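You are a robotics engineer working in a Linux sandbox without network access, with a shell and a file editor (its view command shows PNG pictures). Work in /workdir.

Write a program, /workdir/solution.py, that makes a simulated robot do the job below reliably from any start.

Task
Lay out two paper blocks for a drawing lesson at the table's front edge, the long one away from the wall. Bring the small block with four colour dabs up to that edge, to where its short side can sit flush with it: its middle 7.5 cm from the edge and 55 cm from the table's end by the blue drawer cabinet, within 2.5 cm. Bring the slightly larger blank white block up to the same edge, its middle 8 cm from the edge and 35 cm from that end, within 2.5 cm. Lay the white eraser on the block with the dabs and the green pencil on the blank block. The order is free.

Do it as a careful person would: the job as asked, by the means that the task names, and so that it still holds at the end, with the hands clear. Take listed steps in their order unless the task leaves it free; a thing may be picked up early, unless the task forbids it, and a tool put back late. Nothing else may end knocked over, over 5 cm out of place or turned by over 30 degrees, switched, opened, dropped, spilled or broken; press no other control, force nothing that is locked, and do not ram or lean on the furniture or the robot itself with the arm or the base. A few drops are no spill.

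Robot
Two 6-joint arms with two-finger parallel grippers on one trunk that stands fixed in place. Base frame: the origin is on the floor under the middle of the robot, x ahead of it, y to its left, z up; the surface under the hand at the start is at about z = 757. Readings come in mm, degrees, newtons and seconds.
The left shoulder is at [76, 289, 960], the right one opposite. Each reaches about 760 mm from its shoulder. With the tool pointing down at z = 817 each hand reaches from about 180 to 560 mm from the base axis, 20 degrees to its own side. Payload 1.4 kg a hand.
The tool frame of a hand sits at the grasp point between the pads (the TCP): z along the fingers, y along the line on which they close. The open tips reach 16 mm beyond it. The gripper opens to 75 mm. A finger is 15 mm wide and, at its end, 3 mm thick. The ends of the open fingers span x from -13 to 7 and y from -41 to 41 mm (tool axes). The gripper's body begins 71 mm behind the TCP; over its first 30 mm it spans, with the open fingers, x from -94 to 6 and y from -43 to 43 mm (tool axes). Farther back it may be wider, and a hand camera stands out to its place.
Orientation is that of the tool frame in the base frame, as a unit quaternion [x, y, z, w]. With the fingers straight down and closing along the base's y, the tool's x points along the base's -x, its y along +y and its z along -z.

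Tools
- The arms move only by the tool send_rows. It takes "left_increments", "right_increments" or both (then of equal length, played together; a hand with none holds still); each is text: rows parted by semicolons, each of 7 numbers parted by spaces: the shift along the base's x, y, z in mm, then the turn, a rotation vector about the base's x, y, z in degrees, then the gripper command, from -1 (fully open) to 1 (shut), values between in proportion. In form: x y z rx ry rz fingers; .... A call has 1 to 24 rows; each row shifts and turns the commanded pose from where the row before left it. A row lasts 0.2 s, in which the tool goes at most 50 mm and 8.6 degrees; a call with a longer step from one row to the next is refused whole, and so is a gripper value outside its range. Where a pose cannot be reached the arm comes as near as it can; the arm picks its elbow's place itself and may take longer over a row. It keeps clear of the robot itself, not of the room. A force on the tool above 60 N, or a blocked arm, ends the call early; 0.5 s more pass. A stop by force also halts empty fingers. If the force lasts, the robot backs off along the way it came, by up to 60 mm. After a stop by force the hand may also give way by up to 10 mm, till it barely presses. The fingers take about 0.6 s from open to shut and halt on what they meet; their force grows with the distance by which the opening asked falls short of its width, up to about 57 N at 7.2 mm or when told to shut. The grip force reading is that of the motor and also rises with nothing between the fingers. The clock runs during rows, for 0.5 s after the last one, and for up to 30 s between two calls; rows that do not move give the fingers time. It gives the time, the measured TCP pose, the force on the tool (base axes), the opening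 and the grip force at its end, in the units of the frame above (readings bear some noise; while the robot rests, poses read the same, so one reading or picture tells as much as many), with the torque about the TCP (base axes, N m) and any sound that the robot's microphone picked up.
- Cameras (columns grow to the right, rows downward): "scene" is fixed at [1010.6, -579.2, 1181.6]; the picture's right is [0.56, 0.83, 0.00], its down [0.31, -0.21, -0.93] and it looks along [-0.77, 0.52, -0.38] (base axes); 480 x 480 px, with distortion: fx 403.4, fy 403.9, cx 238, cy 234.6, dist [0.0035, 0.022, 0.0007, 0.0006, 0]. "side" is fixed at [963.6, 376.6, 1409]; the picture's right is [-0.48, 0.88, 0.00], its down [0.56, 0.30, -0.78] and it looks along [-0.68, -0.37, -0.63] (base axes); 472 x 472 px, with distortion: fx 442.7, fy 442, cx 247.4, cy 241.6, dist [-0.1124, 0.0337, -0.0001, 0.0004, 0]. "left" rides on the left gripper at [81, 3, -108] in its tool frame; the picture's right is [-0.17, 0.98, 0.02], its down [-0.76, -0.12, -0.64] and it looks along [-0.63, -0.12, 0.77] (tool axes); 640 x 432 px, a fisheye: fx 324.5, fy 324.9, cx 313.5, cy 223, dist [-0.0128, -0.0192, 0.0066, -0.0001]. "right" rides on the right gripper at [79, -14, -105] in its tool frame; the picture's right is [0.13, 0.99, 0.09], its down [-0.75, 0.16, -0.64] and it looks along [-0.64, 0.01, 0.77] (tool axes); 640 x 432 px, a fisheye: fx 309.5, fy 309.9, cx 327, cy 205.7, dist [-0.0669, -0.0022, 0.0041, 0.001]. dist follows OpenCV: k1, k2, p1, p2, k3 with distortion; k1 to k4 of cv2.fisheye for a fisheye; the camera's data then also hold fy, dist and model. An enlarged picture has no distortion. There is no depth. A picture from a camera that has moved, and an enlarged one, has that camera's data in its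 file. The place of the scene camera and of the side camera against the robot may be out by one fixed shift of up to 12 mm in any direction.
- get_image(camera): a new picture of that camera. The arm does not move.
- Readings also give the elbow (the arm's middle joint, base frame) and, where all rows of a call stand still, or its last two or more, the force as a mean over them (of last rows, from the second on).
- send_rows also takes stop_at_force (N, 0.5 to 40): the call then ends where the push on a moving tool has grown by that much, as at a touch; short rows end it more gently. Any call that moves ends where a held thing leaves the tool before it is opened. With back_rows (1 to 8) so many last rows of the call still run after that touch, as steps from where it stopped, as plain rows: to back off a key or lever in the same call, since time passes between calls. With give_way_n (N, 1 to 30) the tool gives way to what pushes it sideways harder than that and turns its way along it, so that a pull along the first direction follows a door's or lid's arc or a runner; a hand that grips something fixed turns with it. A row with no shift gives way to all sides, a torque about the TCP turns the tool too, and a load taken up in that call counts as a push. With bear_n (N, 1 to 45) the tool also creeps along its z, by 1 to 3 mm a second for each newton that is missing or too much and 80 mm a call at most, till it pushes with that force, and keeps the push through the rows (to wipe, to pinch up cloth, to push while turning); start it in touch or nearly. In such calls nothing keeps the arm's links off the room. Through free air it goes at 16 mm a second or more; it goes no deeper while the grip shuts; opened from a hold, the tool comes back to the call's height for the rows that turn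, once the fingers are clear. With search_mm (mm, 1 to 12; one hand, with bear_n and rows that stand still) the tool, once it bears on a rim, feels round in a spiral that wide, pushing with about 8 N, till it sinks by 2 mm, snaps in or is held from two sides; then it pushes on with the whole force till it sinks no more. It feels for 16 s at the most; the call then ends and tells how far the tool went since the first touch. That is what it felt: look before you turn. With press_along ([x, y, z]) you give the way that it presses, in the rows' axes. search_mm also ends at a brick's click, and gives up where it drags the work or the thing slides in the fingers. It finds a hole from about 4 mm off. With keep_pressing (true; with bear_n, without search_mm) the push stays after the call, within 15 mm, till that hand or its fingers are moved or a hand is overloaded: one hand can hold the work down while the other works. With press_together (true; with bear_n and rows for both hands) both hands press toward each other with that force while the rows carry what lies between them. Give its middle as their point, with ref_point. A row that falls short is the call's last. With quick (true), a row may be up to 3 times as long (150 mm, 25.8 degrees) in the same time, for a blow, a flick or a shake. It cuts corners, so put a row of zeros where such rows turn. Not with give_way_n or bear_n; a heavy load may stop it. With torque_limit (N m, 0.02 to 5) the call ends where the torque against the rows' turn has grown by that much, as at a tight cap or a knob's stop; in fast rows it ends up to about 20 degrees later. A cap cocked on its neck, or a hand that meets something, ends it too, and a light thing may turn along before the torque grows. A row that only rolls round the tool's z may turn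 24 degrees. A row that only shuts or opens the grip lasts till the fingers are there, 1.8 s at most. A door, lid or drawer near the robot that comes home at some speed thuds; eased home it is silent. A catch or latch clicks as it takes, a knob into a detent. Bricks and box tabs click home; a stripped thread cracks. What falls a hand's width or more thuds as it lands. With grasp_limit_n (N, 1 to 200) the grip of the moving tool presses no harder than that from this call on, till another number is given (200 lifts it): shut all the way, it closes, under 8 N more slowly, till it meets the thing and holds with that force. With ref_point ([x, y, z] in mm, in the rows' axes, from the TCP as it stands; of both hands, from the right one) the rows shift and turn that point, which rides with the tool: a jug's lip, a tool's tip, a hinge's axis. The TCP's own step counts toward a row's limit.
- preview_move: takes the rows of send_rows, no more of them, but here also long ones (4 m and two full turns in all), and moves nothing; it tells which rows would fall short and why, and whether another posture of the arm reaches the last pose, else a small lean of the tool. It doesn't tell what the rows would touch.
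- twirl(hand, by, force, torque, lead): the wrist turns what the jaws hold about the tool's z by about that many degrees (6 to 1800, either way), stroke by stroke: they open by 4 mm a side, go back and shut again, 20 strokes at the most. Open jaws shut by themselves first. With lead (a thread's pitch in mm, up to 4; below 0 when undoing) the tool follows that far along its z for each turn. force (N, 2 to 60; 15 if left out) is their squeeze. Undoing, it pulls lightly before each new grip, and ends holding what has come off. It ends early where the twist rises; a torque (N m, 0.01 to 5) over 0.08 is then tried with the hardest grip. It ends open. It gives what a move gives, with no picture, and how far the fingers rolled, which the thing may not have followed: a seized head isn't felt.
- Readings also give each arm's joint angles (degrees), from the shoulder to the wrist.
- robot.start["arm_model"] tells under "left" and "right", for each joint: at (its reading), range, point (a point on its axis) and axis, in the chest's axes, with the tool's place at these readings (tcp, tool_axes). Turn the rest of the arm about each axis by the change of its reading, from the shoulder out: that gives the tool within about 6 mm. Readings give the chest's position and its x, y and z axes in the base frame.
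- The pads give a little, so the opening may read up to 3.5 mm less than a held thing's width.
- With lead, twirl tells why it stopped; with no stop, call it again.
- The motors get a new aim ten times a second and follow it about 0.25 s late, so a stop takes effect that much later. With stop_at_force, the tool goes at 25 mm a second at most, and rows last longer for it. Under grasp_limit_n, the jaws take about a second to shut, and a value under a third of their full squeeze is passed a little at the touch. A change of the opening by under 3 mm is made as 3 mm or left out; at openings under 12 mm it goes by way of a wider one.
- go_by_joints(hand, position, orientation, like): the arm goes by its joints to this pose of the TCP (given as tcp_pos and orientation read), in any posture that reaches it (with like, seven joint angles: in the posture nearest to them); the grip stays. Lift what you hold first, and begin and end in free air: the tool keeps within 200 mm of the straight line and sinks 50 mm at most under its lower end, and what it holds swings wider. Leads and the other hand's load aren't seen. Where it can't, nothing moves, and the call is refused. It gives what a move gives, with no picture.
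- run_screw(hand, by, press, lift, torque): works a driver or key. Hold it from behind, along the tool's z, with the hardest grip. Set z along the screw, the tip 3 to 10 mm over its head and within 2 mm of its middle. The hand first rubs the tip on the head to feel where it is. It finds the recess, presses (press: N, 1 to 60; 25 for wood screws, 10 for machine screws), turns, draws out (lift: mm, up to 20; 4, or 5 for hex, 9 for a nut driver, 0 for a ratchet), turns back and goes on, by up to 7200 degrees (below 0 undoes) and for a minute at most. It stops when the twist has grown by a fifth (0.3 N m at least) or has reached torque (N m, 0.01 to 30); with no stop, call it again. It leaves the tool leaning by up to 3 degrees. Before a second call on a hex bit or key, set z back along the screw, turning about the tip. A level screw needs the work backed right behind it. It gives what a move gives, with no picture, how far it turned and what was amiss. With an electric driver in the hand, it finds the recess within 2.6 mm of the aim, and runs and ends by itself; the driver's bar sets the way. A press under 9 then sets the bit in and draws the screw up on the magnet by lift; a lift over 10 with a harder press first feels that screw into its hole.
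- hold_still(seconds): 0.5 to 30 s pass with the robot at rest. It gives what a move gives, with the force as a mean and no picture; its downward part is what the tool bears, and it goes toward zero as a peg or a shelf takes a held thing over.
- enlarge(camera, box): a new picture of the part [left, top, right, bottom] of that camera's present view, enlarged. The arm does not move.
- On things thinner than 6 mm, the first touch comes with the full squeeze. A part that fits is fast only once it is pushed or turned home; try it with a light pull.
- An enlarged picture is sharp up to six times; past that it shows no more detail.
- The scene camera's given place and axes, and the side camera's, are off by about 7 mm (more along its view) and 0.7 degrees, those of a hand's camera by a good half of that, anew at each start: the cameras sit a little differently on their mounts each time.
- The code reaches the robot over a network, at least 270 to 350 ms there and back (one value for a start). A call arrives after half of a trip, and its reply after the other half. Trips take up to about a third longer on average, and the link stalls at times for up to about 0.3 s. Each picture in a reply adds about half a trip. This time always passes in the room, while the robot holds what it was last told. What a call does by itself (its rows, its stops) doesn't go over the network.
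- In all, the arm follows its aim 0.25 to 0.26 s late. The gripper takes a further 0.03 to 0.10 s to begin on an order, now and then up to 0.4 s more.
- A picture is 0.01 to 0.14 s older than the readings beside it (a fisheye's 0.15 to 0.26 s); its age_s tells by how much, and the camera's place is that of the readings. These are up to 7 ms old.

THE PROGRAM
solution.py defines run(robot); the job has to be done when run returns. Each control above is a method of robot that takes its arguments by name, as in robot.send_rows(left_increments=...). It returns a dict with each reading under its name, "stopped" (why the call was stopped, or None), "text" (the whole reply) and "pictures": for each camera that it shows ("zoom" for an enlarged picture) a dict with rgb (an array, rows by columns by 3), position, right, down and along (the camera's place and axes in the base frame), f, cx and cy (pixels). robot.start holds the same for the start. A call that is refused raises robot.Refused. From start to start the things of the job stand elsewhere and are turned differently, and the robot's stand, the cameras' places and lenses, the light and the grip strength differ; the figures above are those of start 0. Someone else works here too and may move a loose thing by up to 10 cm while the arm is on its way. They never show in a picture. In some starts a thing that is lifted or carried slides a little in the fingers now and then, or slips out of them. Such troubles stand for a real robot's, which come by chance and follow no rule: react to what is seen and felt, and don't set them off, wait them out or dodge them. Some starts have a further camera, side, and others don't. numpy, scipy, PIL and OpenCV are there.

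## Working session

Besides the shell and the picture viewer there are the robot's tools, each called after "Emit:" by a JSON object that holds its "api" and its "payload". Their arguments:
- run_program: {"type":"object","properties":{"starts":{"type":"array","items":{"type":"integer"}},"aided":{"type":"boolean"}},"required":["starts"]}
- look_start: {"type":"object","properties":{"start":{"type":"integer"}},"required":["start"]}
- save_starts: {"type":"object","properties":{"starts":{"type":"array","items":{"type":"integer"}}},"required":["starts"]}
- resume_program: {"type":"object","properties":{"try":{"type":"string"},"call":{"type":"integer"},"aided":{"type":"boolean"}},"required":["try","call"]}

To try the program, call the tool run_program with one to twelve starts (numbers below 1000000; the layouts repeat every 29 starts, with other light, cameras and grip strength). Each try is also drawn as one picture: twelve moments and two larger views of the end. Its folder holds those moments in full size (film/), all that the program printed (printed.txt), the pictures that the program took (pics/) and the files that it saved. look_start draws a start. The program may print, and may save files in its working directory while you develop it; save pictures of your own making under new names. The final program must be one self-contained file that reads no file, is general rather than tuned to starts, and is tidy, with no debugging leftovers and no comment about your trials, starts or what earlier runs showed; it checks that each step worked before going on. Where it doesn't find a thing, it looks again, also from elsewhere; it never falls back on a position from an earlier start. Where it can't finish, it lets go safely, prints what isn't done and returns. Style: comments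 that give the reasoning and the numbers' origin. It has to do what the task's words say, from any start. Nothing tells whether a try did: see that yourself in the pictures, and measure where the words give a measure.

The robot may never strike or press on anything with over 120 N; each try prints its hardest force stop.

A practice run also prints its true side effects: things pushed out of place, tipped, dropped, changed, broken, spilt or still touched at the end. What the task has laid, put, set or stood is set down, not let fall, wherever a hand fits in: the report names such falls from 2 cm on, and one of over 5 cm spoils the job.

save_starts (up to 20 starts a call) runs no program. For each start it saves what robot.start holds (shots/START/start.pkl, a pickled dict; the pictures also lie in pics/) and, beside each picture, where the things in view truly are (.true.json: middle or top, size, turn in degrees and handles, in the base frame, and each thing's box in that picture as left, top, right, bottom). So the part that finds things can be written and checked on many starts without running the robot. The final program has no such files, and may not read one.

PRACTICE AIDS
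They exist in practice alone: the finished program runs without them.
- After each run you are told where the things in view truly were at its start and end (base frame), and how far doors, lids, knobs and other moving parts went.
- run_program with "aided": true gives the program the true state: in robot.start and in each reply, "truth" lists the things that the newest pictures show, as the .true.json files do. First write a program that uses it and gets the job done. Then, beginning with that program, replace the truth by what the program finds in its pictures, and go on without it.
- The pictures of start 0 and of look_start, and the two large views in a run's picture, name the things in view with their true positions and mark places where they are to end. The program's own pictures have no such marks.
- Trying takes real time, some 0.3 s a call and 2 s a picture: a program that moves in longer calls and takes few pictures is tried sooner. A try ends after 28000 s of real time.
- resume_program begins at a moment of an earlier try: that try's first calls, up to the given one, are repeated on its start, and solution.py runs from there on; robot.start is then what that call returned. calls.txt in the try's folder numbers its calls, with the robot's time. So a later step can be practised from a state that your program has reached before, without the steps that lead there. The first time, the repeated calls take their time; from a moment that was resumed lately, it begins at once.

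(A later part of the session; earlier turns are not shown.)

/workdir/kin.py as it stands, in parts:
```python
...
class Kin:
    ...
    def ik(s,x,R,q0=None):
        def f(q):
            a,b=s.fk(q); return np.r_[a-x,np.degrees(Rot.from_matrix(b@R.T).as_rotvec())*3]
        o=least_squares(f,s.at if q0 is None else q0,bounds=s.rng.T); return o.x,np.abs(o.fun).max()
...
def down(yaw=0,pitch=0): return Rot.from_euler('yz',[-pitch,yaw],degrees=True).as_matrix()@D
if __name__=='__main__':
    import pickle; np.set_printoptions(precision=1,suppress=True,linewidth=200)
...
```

View /workdir/pics/lay.png

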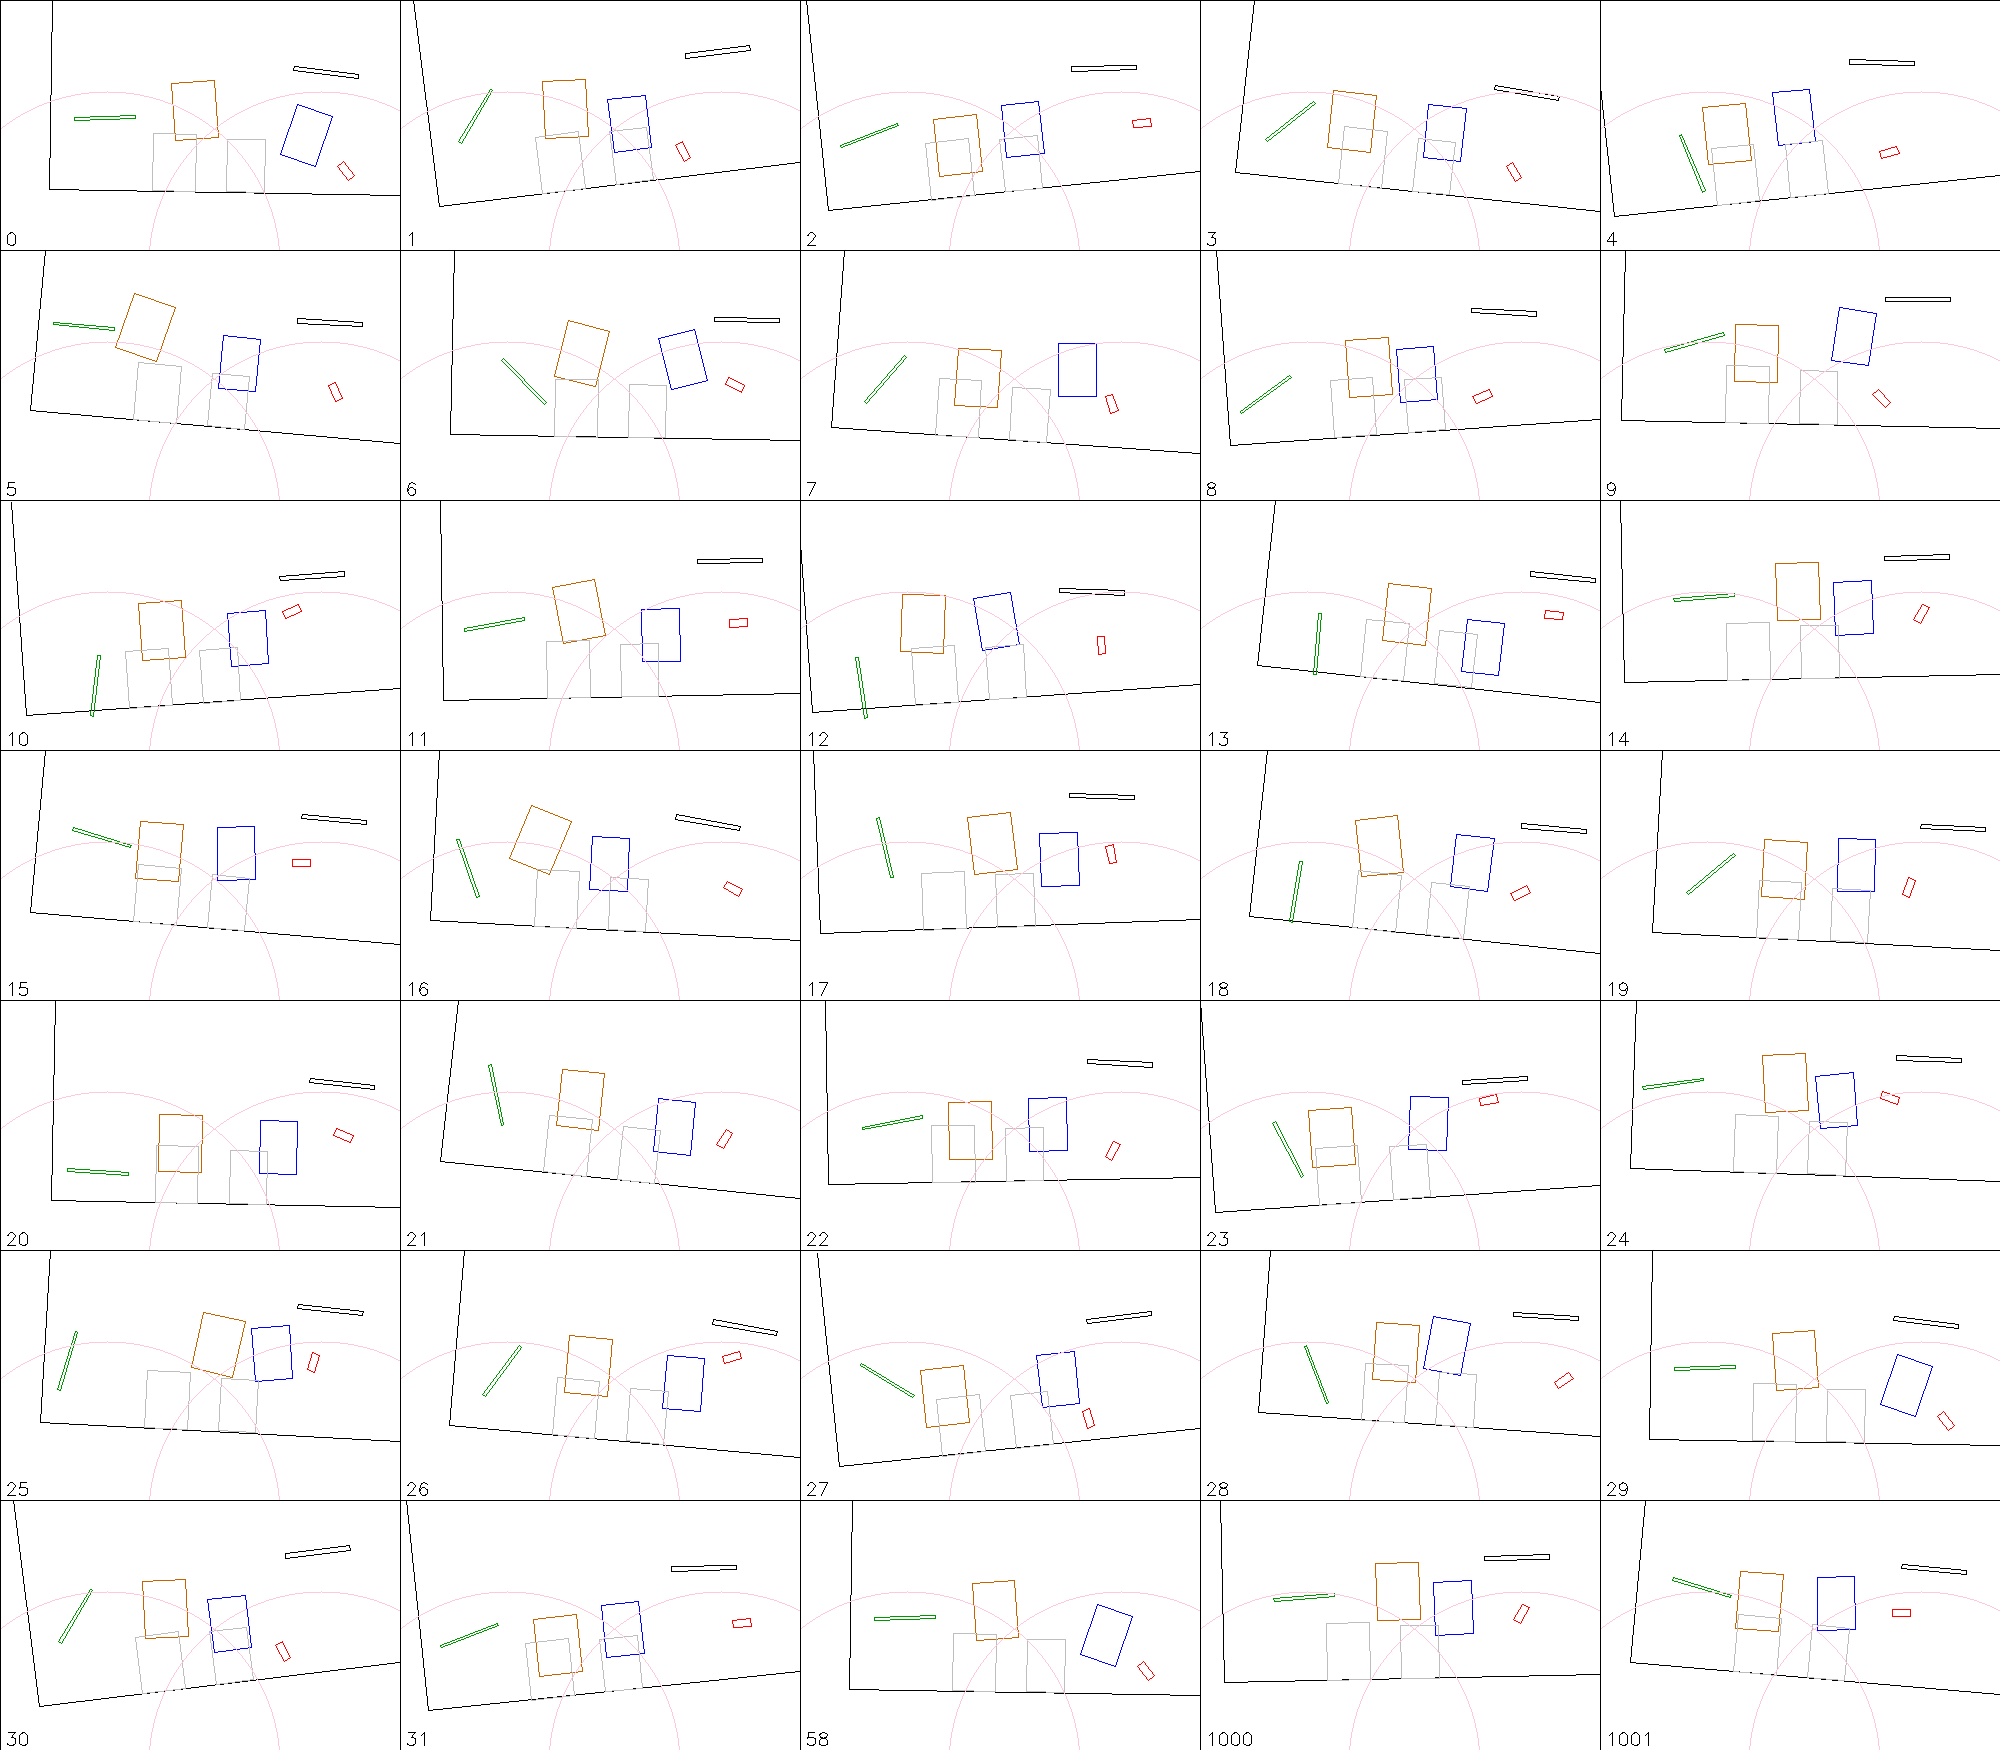

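```bash
cd /workdir; cat > exp_head.py <<'E'
import numpy as np, cv2, pickle
from scipy.spatial.transform import Rotation as Rot
np.set_printoptions(precision=1,suppress=True,linewidth=220)
D=np.diag([-1.,1,-1])
def Rz(a): return Rot.from_euler('z',a,degrees=True).as_matrix()
def down(yaw=0,pitch=0): return Rot.from_euler('yz',[-pitch,yaw],degrees=True).as_matrix()@D
LOG=[]
class Arm:
    def __init__(s,robot,h):
        s.r=robot;s.h=h;s.read(robot.start);s.cp=s.p.copy();s.cR=s.R.copy();s.g=-1
    def read(s,r):
        h=s.h;s.p=np.array(r[h+'_tcp_pos']);s.R=Rot.from_quat(r[h+'_orientation']).as_matrix();s.F=np.array(r[h+'_wrist_force']);s.gap=r[h+'_finger_gap'];s.last=r
    def rows(s,rows,tag='',**k):
        r=s.r.send_rows(**{s.h+'_increments':';'.join(' '.join('%.3f'%v for v in x) for x in rows)},**k)
        for x in rows: s.cp=s.cp+x[:3]; s.cR=Rot.from_rotvec(x[3:6],degrees=True).as_matrix()@s.cR
        s.read(r)
        print(tag,'t',r['t'],'p',s.p,'err',s.p-s.cp,Rot.from_matrix(s.R@s.cR.T).as_rotvec(degrees=True),'F',s.F,'T',r[s.h+'_torque'],'gap',s.gap,r[s.h+'_gripper_force'],r['stopped'],list(r.get('pictures',{})))
        return r
    def go(s,p,R=None,g=None,step=35,tag='',still=0,**k):
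        R=s.cR if R is None else R
        if g is not None: s.g=g
        d=np.array(p)-s.cp; w=Rot.from_matrix(R@s.cR.T).as_rotvec(degrees=True)
        n=int(max(1,np.ceil(np.linalg.norm(d)/step),np.ceil(np.linalg.norm(w)/7))); n=min(n,24-still)
        return s.rows([np.r_[d/n,w/n,s.g]]*n+[np.r_[np.zeros(6),s.g]]*still,tag,**k)
    def pic(s,cam=None,tag=''):
        r=s.r.get_image(camera=cam or s.h); r['tag']=tag; r['hand']=s.h; r['state']={k:v for k,v in s.last.items() if k not in('pictures',)}; LOG.append(r); return r
def truth(r): return {t['name']:t for t in (r['truth']['things'] if isinstance(r['truth'],dict) else r['truth'])}
def run(robot):
    LOG.append(robot.start)
    try: main(robot)
    finally: pickle.dump(LOG,open('log.pkl','wb'))
E
cat exp_head.py - > solution.py <<'E'
def main(robot):
    T=truth(robot.start); L=Arm(robot,'left'); R=Arm(robot,'right')
    r=L.go([300,200,1020],down(0,0)); print(r['text']); r=L.pic(); print(r['text'], list(r))
    L.go(L.cp,still=2); L.go(L.cp,still=2)
    L.go([250,150,950],down(0,-20)); L.pic()
    L.go([350,200,960],down(0,0),g=1); L.pic()
    r=robot.enlarge(camera='left',box=[220,100,420,260]); LOG.append(r); print({k:(v.shape if k=='rgb' else v) for k,v in r['pictures']['zoom'].items()})
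    b=T['sketch block']; c=np.array(b['centre']); z=b['foot_top_z'][1]
    L.go([c[0]-20,c[1],z+60],down(4,15),g=-0.5,still=2); L.pic()
    for i in range(14):
        L.go(L.cp-[0,0,10 if i<3 else 2.5],still=2,tag='down')
    L.pic(); L.pic('side')
    L.go(L.cp+[-100,40,0],step=10,tag='drag',still=2); r=L.pic(); print(truth(r)['sketch block']); L.pic('side')
    L.go(L.cp,Rz(-15)@L.cR,step=10,tag='turn',still=2); r=L.pic(); print(truth(r)['sketch block'])
    L.go(L.cp+[0,0,50],still=2,tag='up'); r=L.pic(); print(truth(r)['sketch block'])
    r=L.go(L.cp-[0,0,60],step=4,tag='touch',stop_at_force=5); print(r['text'])
    L.go(L.cp,still=2,tag='still')
    r=L.go(L.cp,still=3,tag='bear',bear_n=6); print(r['text'])
    L.go(L.cp,still=2,tag='still')
    r=L.go(L.cp+[-40,20,0],Rz(15)@L.cR,step=5,tag='beardrag',bear_n=6); print(r['text']); r=L.pic(); print(truth(r)['sketch block'])
    L.go(L.cp+[0,0,80],still=2,tag='up'); r=L.pic(); print(truth(r)['sketch block'])
E
```

```text
(no output)
```

Emit:
{"api": "run_program", "payload": {"starts": [0], "aided": true}}

```text
start 0: the program ran to its end; ended at 55 s after 42 calls; force stops 0; side effects: none; picture: runs/003_start0/film.png
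truly, at the start (base frame, mm): postcard block middle [423.0, -257.0, 761.0], turned -109.0 degrees; painting table front top [387.0, -388.0, 757.0], turned -91.0 degrees; sketch block middle [491.0, 55.0, 761.0], turned -86.0 degrees; eraser middle [323.0, -367.0, 763.0], turned -141.0 degrees; sketching pencil middle [472.0, 307.0, 760.0], turned -88.0 degrees; forest green paint pan middle [592.0, -576.0, 765.0], turned -109.0 degrees; white paint pan middle [578.0, -618.0, 765.0], turned -109.0 degrees; ochre yellow paint pan middle [606.0, -534.0, 765.0], turned -109.0 degrees; crimson paint pan middle [621.0, -491.0, 765.0], turned -109.0 degrees; round brush middle [599.0, -312.0, 771.0], turned 83.0 degrees; pine green paint pan middle [618.0, -586.0, 765.0], turned -109.0 degrees; blue grey paint pan middle [603.0, -629.0, 765.0], turned -109.0 degrees; lemon yellow paint pan middle [632.0, -542.0, 765.0], turned -109.0 degrees
truly, at the end (base frame, mm): postcard block middle [423.0, -257.0, 761.0], turned -109.0 degrees; painting table front top [387.0, -388.0, 757.0], turned -91.0 degrees; sketch block middle [416.0, 84.0, 761.0], turned -88.0 degrees; eraser middle [323.0, -367.0, 763.0], turned -141.0 degrees; sketching pencil middle [472.0, 307.0, 760.0], turned -88.0 degrees; forest green paint pan middle [592.0, -576.0, 765.0], turned -109.0 degrees; white paint pan middle [578.0, -618.0, 765.0], turned -109.0 degrees; ochre yellow paint pan middle [606.0, -534.0, 765.0], turned -109.0 degrees; crimson paint pan middle [621.0, -491.0, 765.0], turned -109.0 degrees; round brush middle [599.0, -312.0, 771.0], turned 83.0 degrees; pine green paint pan middle [618.0, -586.0, 765.0], turned -109.0 degrees; blue grey paint pan middle [603.0, -629.0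, 765.0], turned -109.0 degrees; lemon yellow paint pan middle [632.0, -542.0, 765.0], turned -109.0 degrees
truly, parts that move: sketchbook cover turns from 0 (shut) to 180 (open) degrees: 180 at the start, 180 to 180 on the way, 180 at the end
.3  1. ] T [0.02, 0.06, -0.03] gap 55.7 0.2 None []
bear t 48.0 p [375.6  95.4 784.2] err [ 4.6  0.4 26.7] [-0.  -0.5  0.4] F [-4.4  2.1  6.5] T [-0.08, 0.05, -0.02] gap 55.7 0.1 None []
t: 48.0
left_tcp_pos: [375.6, 95.4, 784.2]
left_orientation: [0.092, 0.987, -0.012, 0.134]
left_wrist_force: [-4.4, 2.1, 6.5]
left_mean force: [-3.92, 2.48, 5.01]
left_torque: [-0.08, 0.05, -0.02]
left_finger_gap: 55.7
left_gripper_force: 0.1
left_joint angles: [33.1, 31.6, 0.0, 110.6, 23.4, 95.9, 21.7]
left_elbow: [192.9, 213.9, 1185.1]
right_tcp_pos: [245.7, -481.0, 984.4]
right_orientation: [0.001, 1.0, -0.005, -0.002]
right_wrist_force: [0.9, -0.3, 0.1]
right_mean force: [-0.08, 0.04, -0.23]
right_torque: [0.01, 0.0, 0.0]
right_finger_gap: 74.9
right_gripper_force: 0.1
right_joint angles: [-37.9, 4.2, 0.0, 99.3, 76.3, 90.6, -37.8]
right_elbow: [91.0, -323.9, 1223.1]
left joints allow a turn about the tool's z of: [140.0, -100.0]
chest position: [-0.1, -0.1, 960.0]
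chest axes: [[1.0, 0.0, 0.0001], [0.0, 1.0, 0.0], [-0.0001, 0.0, 1.0]]
still t 49.4 p [375.6  95.4 784.2] err [ 4.6  0.4 26.7] [-0.  -0.5  0.4] F [-4.8  2.6  5.4] T [-0.03, 0.08, 0.02] gap 55.7 0.0 None []
beardrag t 52.0 p [366.4  97.1 783.2] err [ 35.4 -17.9  25.7] [-3.2 -5.7 -0.5] F [ 3.1 -1.1  8.6] T [0.1, 0.06, -0.23] gap 55.7 0.0 None []
t: 52.0
left_tcp_pos: [366.4, 97.1, 783.2]
left_orientation: [-0.034, 0.983, -0.025, 0.179]
left_wrist_force: [3.1, -1.1, 8.6]
left_torque: [0.1, 0.06, -0.23]
left_finger_gap: 55.7
left_gripper_force: 0.0
left_joint angles: [33.8, 26.8, 0.0, 119.8, 14.8, 99.5, 36.1]
left_elbow: [174.9, 223.0, 1196.0]
right_tcp_pos: [245.7, -481.0, 984.4]
right_orientation: [0.001, 1.0, -0.005, -0.002]
right_wrist_force: [-0.1, 0.2, 1.1]
right_torque: [0.02, -0.03, 0.03]
right_finger_gap: 74.9
right_gripper_force: 0.2
right_joint angles: [-37.9, 4.2, 0.0, 99.3, 76.3, 90.6, -37.8]
right_elbow: [91.0, -323.9, 1223.1]
left joints allow a turn about the tool's z of: [160.0, -80.0]
chest position: [-0.1, -0.1, 960.0]
chest axes: [[1.0, 0.0, 0.0001], [0.0, 1.0, 0.0], [-0.0001, 0.0, 1.0]]
{'name': 'sketch block', 'centre': [417.0, 83.0, 761.0], 'size': [120.0, 160.0, 8.0], 'yaw': -88.0, 'tilt': 0, 'foot_top_z': [757.0, 765.0]}
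up t 54.3 p [338.8 115.4 839.6] err [7.8 0.4 2.1] [ 0.4 -0.   0.2] F [ 0.1  0.4 -2.2] T [-0.05, -0.01, -0.04] gap 55.7 0.0 None []
{'name': 'sketch block', 'centre': [416.0, 84.0, 761.0], 'size': [120.0, 160.0, 8.0], 'yaw': -88.0, 'tilt': 0, 'foot_top_z': [757.0, 765.0]}
```

```bash
cd /workdir; grep -vE '^(left|right|chest|t:)' runs/003_start0/printed.txt | cut -c1-420; ls runs/003_start0 runs/003_start0/pics
```

```text
 t 1.7 p [ 299.2  200.7 1015.1] err [-0.8  0.7 -4.9] [0.6 0.8 0.2] F [-0.1 -0.3 -2.9] T [0.01, -0.06, 0.02] gap 74.9 0.0 None []
taken ['stopped', 'text', 'taken', 'truth', 'pictures', 'tag', 'hand', 'state']
 t 3.6 p [ 299.3  200.8 1015. ] err [-0.7  0.8 -5. ] [0.6 0.8 0.2] F [ 0.  -0.8 -2.2] T [0.02, -0.01, 0.02] gap 74.9 0.0 None []
 t 5.0 p [ 299.3  200.8 1015. ] err [-0.7  0.8 -5. ] [0.6 0.8 0.2] F [-0.2 -0.5 -2.7] T [0.0, -0.03, 0.02] gap 74.9 0.1 None []
 t 6.4 p [252.  151.2 952.4] err [2.  1.2 2.4] [-0.2 -0.5 -0.1] F [-3.6  3.   0.5] T [0.02, -0.07, -0.09] gap 74.9 0.0 None []
 t 8.6 p [347.9 199.1 957.6] err [-2.1 -0.9 -2.4] [0.1 0.8 0.1] F [ 4.4 -1.8  0.3] T [0.01, 0.06, 0.08] gap 0.0 43.7 None []
{'position': array([ 268.7,  202.4, 1066.5]), 'right': array([ 0.2,  1. , -0. ]), 'down': array([ 0.8, -0.1,  0.6]), 'along': array([ 0.6, -0.1, -0.8]), 'f': 949.9, 'cx': 297.4, 'cy': 461.0, 'age_s': 0.214, 'rgb': (640, 640, 3)}
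 t 12.1 p [470.2  56.6 828.6] err [-0.8  1.6  3.6] [-0.2  0.2 -0.1] F [-3.8  2.1  0.8] T [0.01, 0.01, -0.02] gap 55.7 0.1 None []
down t 14.0 p [473.5  54.3 822.2] err [ 2.5 -0.7  7.2] [-0.6 -0.4 -0. ] F [0.3 0.7 1.3] T [0.02, 0.06, -0.01] gap 55.7 0.1 None []
down t 15.4 p [472.6  54.3 811.4] err [ 1.6 -0.7  6.4] [-0.5 -0.2 -0.1] F [0.2 0.  0.3] T [0.01, 0.05, -0.05] gap 55.7 0.0 None []
down t 16.8 p [473.2  54.3 801.4] err [ 2.2 -0.7  6.4] [-0.6 -0.3 -0.1] F [0.3 0.4 2.3] T [0.04, 0.07, -0.03] gap 55.7 0.0 None []
down t 18.2 p [472.9  54.5 798.6] err [ 1.9 -0.5  6.1] [-0.4 -0.1 -0.1] F [-1.2  0.5  2.6] T [0.03, 0.09, -0.02] gap 55.7 0.0 None []
down t 19.6 p [473.2  54.2 796.5] err [ 2.2 -0.8  6.5] [-0.5 -0.3 -0. ] F [-0.7  0.4  0.6] T [-0.01, -0.01, 0.01] gap 55.7 0.1 None []
down t 21.0 p [473.5  53.9 795.1] err [ 2.5 -1.1  7.6] [-0.5 -0.3 -0. ] F [ 0.9 -0.2  2.1] T [0.01, 0.03, 0.01] gap 55.7 0.0 None []
down t 22.4 p [473.7  53.8 792.4] err [ 2.7 -1.2  7.4] [-0.5 -0.3 -0. ] F [0.7 0.3 1.7] T [0.04, 0.04, -0.01] gap 55.7 0.1 None []
down t 23.8 p [473.5  53.8 790. ] err [ 2.5 -1.2  7.5] [-0.6 -0.3 -0.2] F [ 0.3 -0.5  1.6] T [0.0, 0.05, -0.02] gap 55.7 0.1 None []
down t 25.2 p [473.9  53.5 787.2] err [ 2.9 -1.5  7.2] [-0.5 -0.3 -0. ] F [ 0.8 -0.4  1.5] T [0.01, 0.05, -0.04] gap 55.7 0.1 None []
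down t 26.6 p [473.9  53.5 785.1] err [ 2.9 -1.5  7.6] [-0.5 -0.3 -0. ] F [-0.4  0.   1.8] T [0.01, 0.04, -0.03] gap 55.7 0.0 None []
down t 28.0 p [473.8  53.3 784.9] err [ 2.8 -1.7  9.9] [-0.5 -0.3 -0. ] F [0.3 0.6 3. ] T [-0.01, 0.03, -0.04] gap 55.7 0.1 None []
down t 29.4 p [473.9  53.4 784.7] err [ 2.9 -1.6 12.2] [-0.5 -0.3 -0. ] F [-0.4  1.   4.3] T [0.01, -0.01, -0.01] gap 55.7 0.1 None []
down t 30.9 p [474.   53.4 784.6] err [ 3.  -1.6 14.6] [-0.5 -0.3 -0. ] F [ 2.4 -1.6  5.6] T [-0.04, 0.11, -0.01] gap 55.7 0.1 None []
down t 32.3 p [474.2  53.7 784.4] err [ 3.2 -1.3 16.9] [-0.5 -0.3 -0. ] F [ 1.8 -0.5  6.2] T [-0.07, 0.07, 0.02] gap 55.7 0.0 None []
drag t 36.6 p [400.5  80.4 783.6] err [ 29.5 -14.6  16.1] [-3.2 -6.   0.2] F [ 5.  -2.1  3.4] T [0.12, -0.05, -0.03] gap 55.7 0.0 None []
{'name': 'sketch block', 'centre': [425.0, 80.0, 761.0], 'size': [120.0, 160.0, 8.0], 'yaw': -87.0, 'tilt': 0, 'foot_top_z': [757.0, 765.0]}
turn t 39.3 p [403.4  79.4 784.7] err [ 32.4 -15.6  17.2] [-3.4 -6.7  1.4] F [ 4.3 -2.   3.7] T [-0.1, -0.12, 0.08] gap 55.7 0.0 None []
{'name': 'sketch block', 'centre': [423.0, 81.0, 761.0], 'size': [120.0, 160.0, 8.0], 'yaw': -87.0, 'tilt': 0, 'foot_top_z': [757.0, 765.0]}
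up t 41.4 p [368.   99.1 811.7] err [-3.   4.1 -5.8] [0.8 0.8 0.3] F [-0.3  0.8 -2.7] T [0.0, 0.0, 0.05] gap 55.7 0.0 None []
{'name': 'sketch block', 'centre': [417.0, 83.0, 761.0], 'size': [120.0, 160.0, 8.0], 'yaw': -88.0, 'tilt': 0, 'foot_top_z': [757.0, 765.0]}
touch t 45.0 p [374.8  94.8 785.3] err [ 3.8 -0.2 27.8] [-0.2 -0.7  0.3] F [ 0.5 -0.4  0.3] T [-0.01, 0.07, 0.0] gap 55.7 0.1 stopped in row 12 (left hand): the force on the tool changed by as much as was asked; the commanded pose now lies on the row's line, as far along as the tool got []
stopped in row 12 (left hand): the force on the tool changed by as much as was asked; the commanded pose now lies on the row's line, as far along as the tool got
still t 46.4 p [374.8  94.8 785.2] err [ 3.8 -0.2 27.7] [-0.2 -0.7  0.3] F [-0.5  0.3  1. ] T [0.02, 0.06, -0.03] gap 55.7 0.2 None []
bear t 48.0 p [375.6  95.4 784.2] err [ 4.6  0.4 26.7] [-0.  -0.5  0.4] F [-4.4  2.1  6.5] T [-0.08, 0.05, -0.02] gap 55.7 0.1 None []
still t 49.4 p [375.6  95.4 784.2] err [ 4.6  0.4 26.7] [-0.  -0.5  0.4] F [-4.8  2.6  5.4] T [-0.03, 0.08, 0.02] gap 55.7 0.0 None []
beardrag t 52.0 p [366.4  97.1 783.2] err [ 35.4 -17.9  25.7] [-3.2 -5.7 -0.5] F [ 3.1 -1.1  8.6] T [0.1, 0.06, -0.23] gap 55.7 0.0 None []
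{'name': 'sketch block', 'centre': [417.0, 83.0, 761.0], 'size': [120.0, 160.0, 8.0], 'yaw': -88.0, 'tilt': 0, 'foot_top_z': [757.0, 765.0]}
up t 54.3 p [338.8 115.4 839.6] err [7.8 0.4 2.1] [ 0.4 -0.   0.2] F [ 0.1  0.4 -2.2] T [-0.05, -0.01, -0.04] gap 55.7 0.0 None []
{'name': 'sketch block', 'centre': [416.0, 84.0, 761.0], 'size': [120.0, 160.0, 8.0], 'yaw': -88.0, 'tilt': 0, 'foot_top_z': [757.0, 765.0]}
runs/003_start0:
calls.txt
film
film.png
log.pkl
pics
printed.txt
solution.py

runs/003_start0/pics:
000_left.json
000_left.png
000_right.json
000_right.png
000_scene.json
000_scene.png
000_side.json
000_side.png
002_left.json
002_left.png
007_left.json
007_left.png
009_left.json
009_left.png
010_zoom.json
010_zoom.png
013_left.json
013_left.png
031_left.json
031_left.png
032_side.json
032_side.png
035_left.json
035_left.png
036_side.json
036_side.png
038_left.json
038_left.png
040_left.json
040_left.png
048_left.json
048_left.png
051_left.json
051_left.png
```

View /workdir/runs/003_start0/film.png

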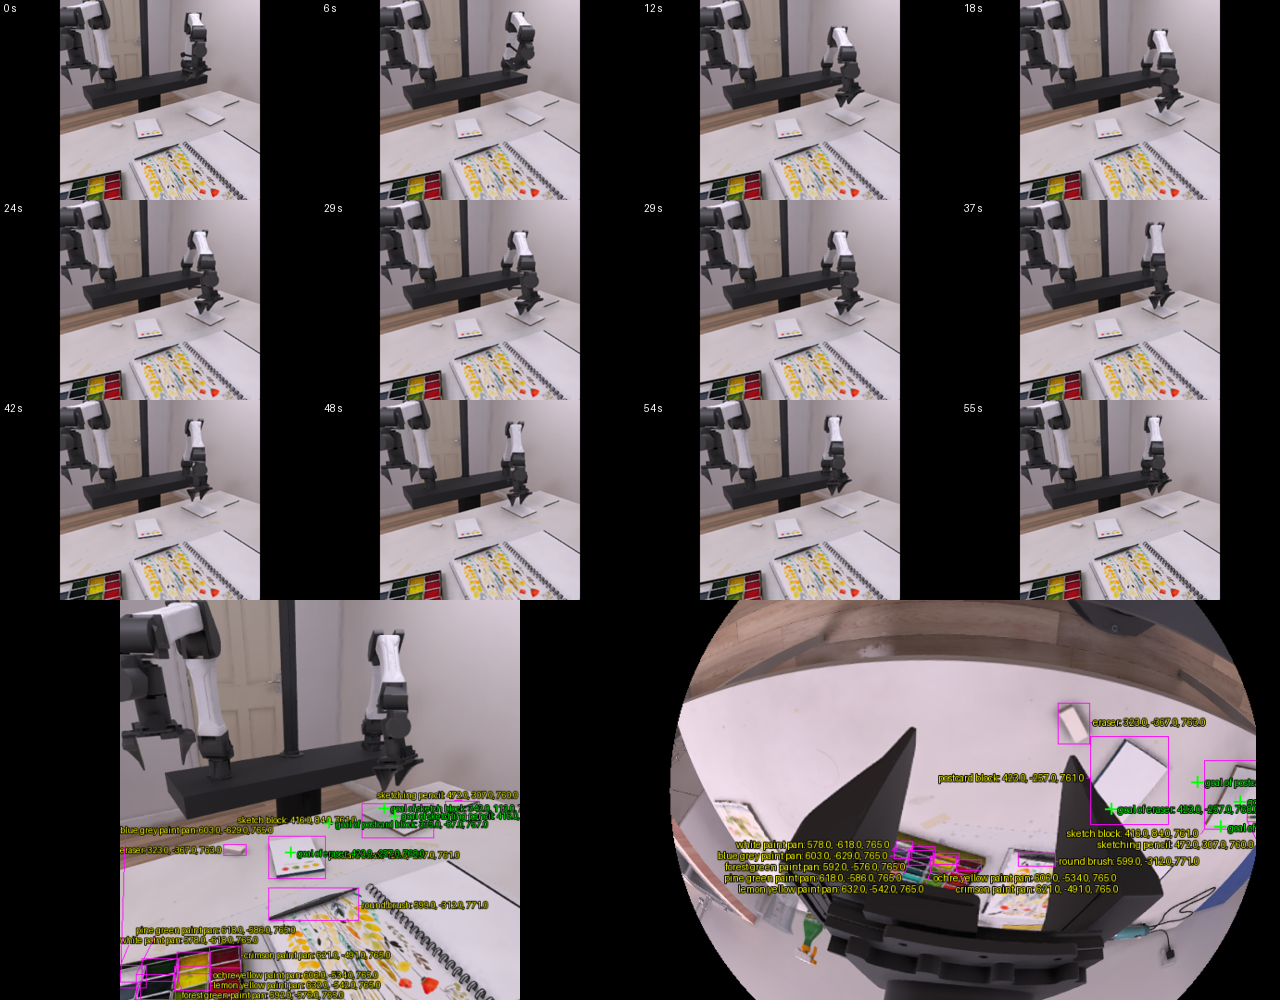

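```bash
cd /workdir; cat > mont.py <<'E'
import sys,cv2,numpy as np
def mont(ims,n=3,w=640,h=432,out='pics/m.png',lab=None):
    T=[]
    for k,i in enumerate(ims):
        name=i if isinstance(i,str) else ''
        i=cv2.imread(i) if isinstance(i,str) else i
        if i.ndim==2: i=cv2.cvtColor(i,cv2.COLOR_GRAY2BGR)
        s=min(w/i.shape[1],h/i.shape[0]); i=cv2.resize(i,None,fx=s,fy=s,interpolation=cv2.INTER_AREA if s<1 else cv2.INTER_CUBIC); t=np.zeros((h,w,3),np.uint8); t[:i.shape[0],:i.shape[1]]=i[:h,:w]
        cv2.putText(t,str(lab[k]) if lab else name.split('/')[-1],(4,14),0,.5,(0,0,255)); T.append(t)
    while len(T)%n: T.append(np.zeros((h,w,3),np.uint8))
    cv2.imwrite(out,np.vstack([np.hstack(T[i:i+n]) for i in range(0,len(T),n)]))
if __name__=='__main__': mont(sys.argv[2:],int(sys.argv[1]))
E
cd runs/003_start0/pics; cd /workdir; P=runs/003_start0/pics; python3 mont.py 3 $P/002_left.png $P/007_left.png $P/009_left.png $P/010_zoom.png $P/013_left.png $P/035_left.png
```

```text
(no output)
```

View /workdir/pics/m.png

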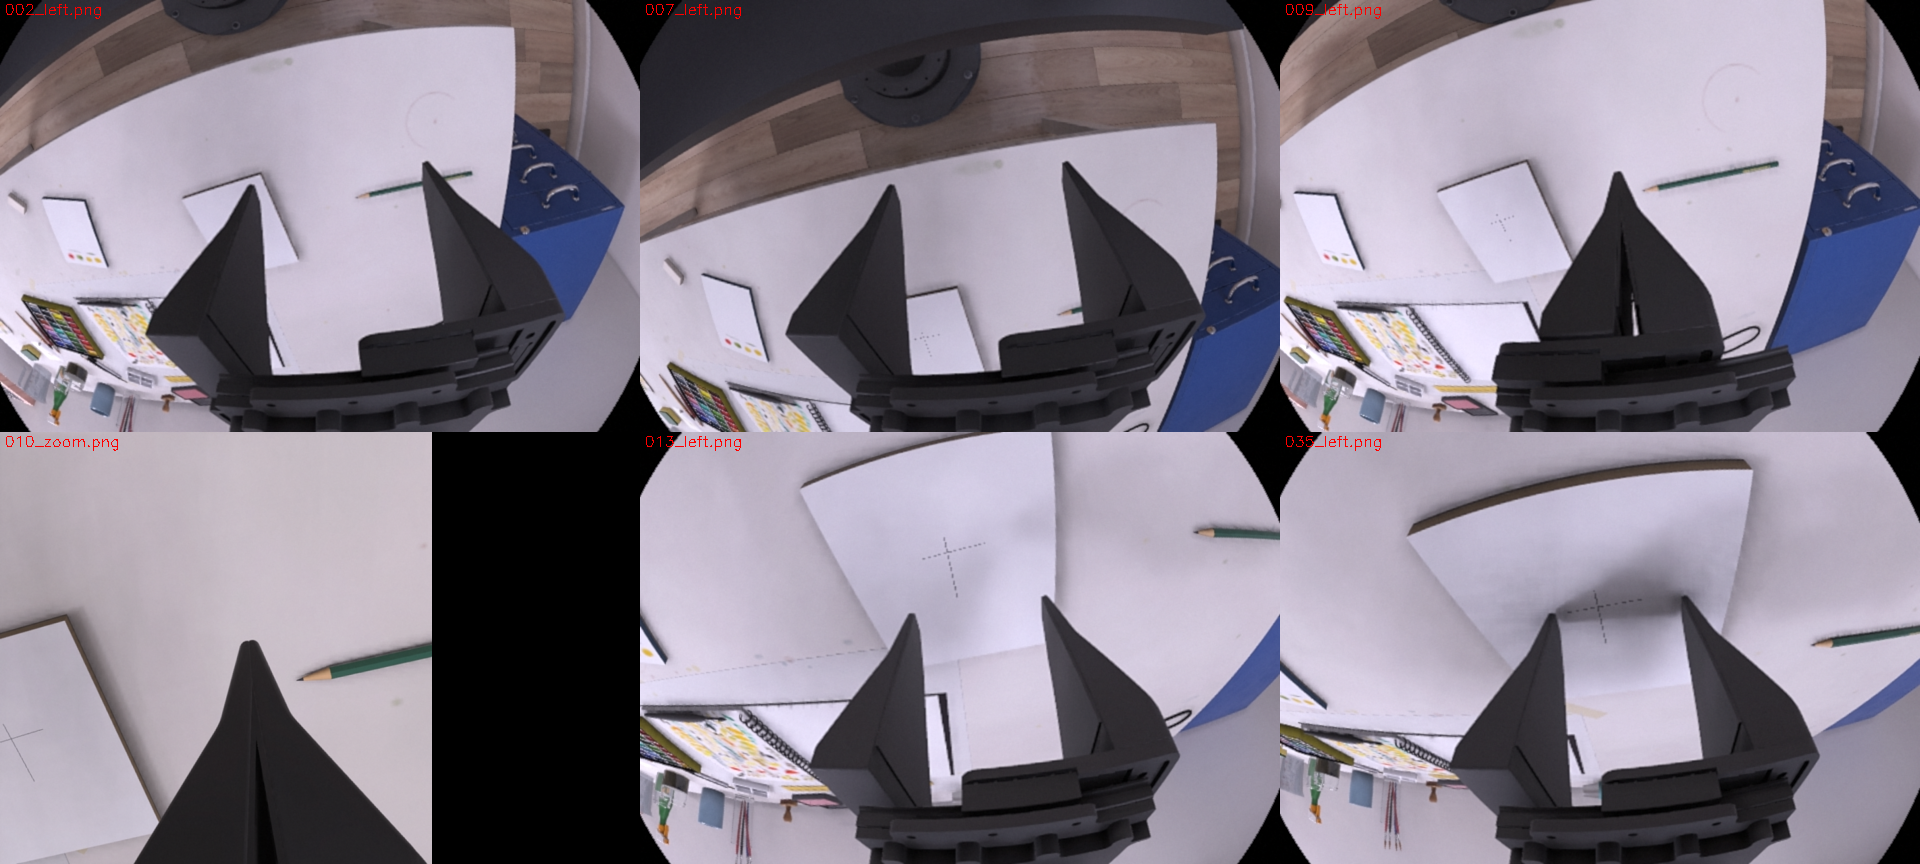

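```bash
cd /workdir; (cat exp_head.py; sed -n '3,21p' kin.py; cat <<'E'
def lean_for(k,p,yaw,about_tool):
    rad=p[:2]-k.pt[0][:2]; rad/=np.linalg.norm(rad)
    for a in range(0,46,3):
        R=down(yaw,a) if about_tool else Rot.from_rotvec(np.array([rad[1],-rad[0],0])*a,degrees=True).as_matrix()@down(yaw)
        if k.ik(p+np.r_[rad*20,40],R)[1]<.5: return R,a
    return R,a
def bearing(k,p): d=p[:2]-k.pt[0][:2]; return np.degrees(np.arctan2(d[1],d[0]))
def wrap(a,m=180): return (a+m/2)%m-m/2
def touch(A,xy):
    lag=[]
    for i in range(25):
        A.go(A.cp+np.r_[(xy-A.p[:2])*(.6 if i<2 else 0),-4],tag='  down'); lag.append(A.p[2]-A.cp[2])
        if len(lag)>2 and lag[-1]-lag[-3]>5: return
def look(A,T,tag):
    r=A.pic(tag=tag); T.update(truth(r)); r['all']=dict(T); return r
def drag(A,T,name,goal,gyaw):
    for _ in range(2):
        b=T[name]; c=np.array(b['centre']); z=b['foot_top_z'][1]; by=wrap(b['yaw']+90)
        off=np.array([-25,0,0]); p=c+Rz(by)@off; p[2]=z+16; q=np.r_[goal,z+16]+Rz(gyaw)@off
        yaw=bearing(A.k,p); R,a=lean_for(A.k,p,yaw,True); print('DRAG',name,c,by,goal,gyaw,'lean',a)
        A.go(p+[0,0,110 if _==0 else 55],R,g=1 if _==0 else -1,tag='hover',still=1); look(A,T,'hover '+name)
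    A.go(p+[0,0,15],tag='pre'); touch(A,p[:2]); A.go(A.cp-[0,0,4],still=2,tag='press'); look(A,T,'press '+name)
    p0=A.p.copy();R0=A.R.copy(); d=q-p; dy=gyaw-by; n=int(np.ceil(np.linalg.norm(d)/15))
    for i in range(1,n+4):
        f=min(1,i/n); want=p0+d*f; Rw=Rz(dy*f)@R0; e=want-A.p; e[2]=0
        A.go(A.cp+e,Rw@A.R.T@A.cR,step=10,tag='  drag')
        if i%4==0 or i==n+3: look(A,T,'drag '+name); print('   BLOCK moved',np.array(T[name]['centre'])-c,wrap(T[name]['yaw']-b['yaw']),'hand',A.p-p0,dy*f)
    A.go(np.r_[A.p[:2],A.p[2]-8],A.R,step=10,tag='unwind'); A.go(A.cp+[0,0,90],tag='up'); look(A,T,'after '+name)
    print('RESULT',name,np.array(T[name]['centre'][:2])-goal,wrap(T[name]['yaw']+90-gyaw),'of',d,dy)
def carry(A,T,name,onto,gap,pyaw):
    for _ in range(2):
        b=T[name]; p=np.array(b['centre']); p[2]=b['foot_top_z'][0]+16; br=bearing(A.k,p); yaw=br+wrap(b['yaw']-br)
        R,a=lean_for(A.k,p,yaw,False); print('PICK',name,p,yaw,'lean',a)
        A.go(p+[0,0,110 if _==0 else 50],R,g=1 if _==0 else 1-gap/37.5,tag='hover',still=1); look(A,T,'hover '+name)
    A.go(p+[0,0,15],tag='pre'); touch(A,p[:2]); look(A,T,'at '+name); A.go(A.cp,g=1,still=5,tag='shut',grasp_limit_n=20)
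    A.go(A.cp+[0,0,55],step=15,tag='lift'); look(A,T,'held '+name); print('HELD',T[name],A.gap)
    o=T[onto]; q=np.array(o['centre']); q[2]=o['foot_top_z'][1]+16; br=bearing(A.k,q)
    y2=br+wrap(o['yaw']+90+pyaw-br)
    A.go(q+[0,0,30],Rz(y2-yaw)@R,step=20,tag='carry'); look(A,T,'over '+name);A.go(q+[0,0,12],tag='pre'); touch(A,q[:2]); A.go(A.cp,g=1-gap/37.5,still=3,tag='open'); A.go(A.cp+[0,0,100],step=20,tag='up'); look(A,T,'laid '+name)
    print('RESULT',name,np.array(T[name]['centre'])-T[onto]['centre'])
def main(robot):
    T=truth(robot.start); L=Arm(robot,'left'); R=Arm(robot,'right'); L.k=Kin(robot.start,'left'); R.k=Kin(robot.start,'right')
    t=T['painting table front']; a=t['yaw']+90; n,u=Rz(a)[:2,0],Rz(a)[:2,1]; c=np.array(t['top'][:2])-130*n+850*u
    def home(A,s,tag): A.go([230,s*330,990],down(-s*15,0),g=1,still=1,tag='home'); look(A,T,tag)
    home(L,1,'survey'); home(R,-1,'survey')
    for A,s in((R,-1),(L,1)):
        A.go([230,s*130,990],down(-s*10,0),still=1,tag='s2'); look(A,T,'survey')
        A.go([330,s*230,960],down(-s*70,0),still=1,tag='s3'); look(A,T,'survey')
        if s<0: A.go([230,s*330,990],down(-s*15,0))
    drag(L,T,'sketch block',c+80*n-350*u,a); home(L,1,'home')
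    drag(R,T,'postcard block',c+75*n-550*u,a)
    carry(R,T,'eraser','postcard block',45,0); home(R,-1,'home')
    carry(L,T,'sketching pencil','sketch block',32,-30)
    L.go([230,130,990],down(-10,0),g=1,still=1,tag='s2'); look(L,T,'final')
E
) > solution.py; cp solution.py exp2.py; python3 -c "import solution"
```

```text
(no output)
```

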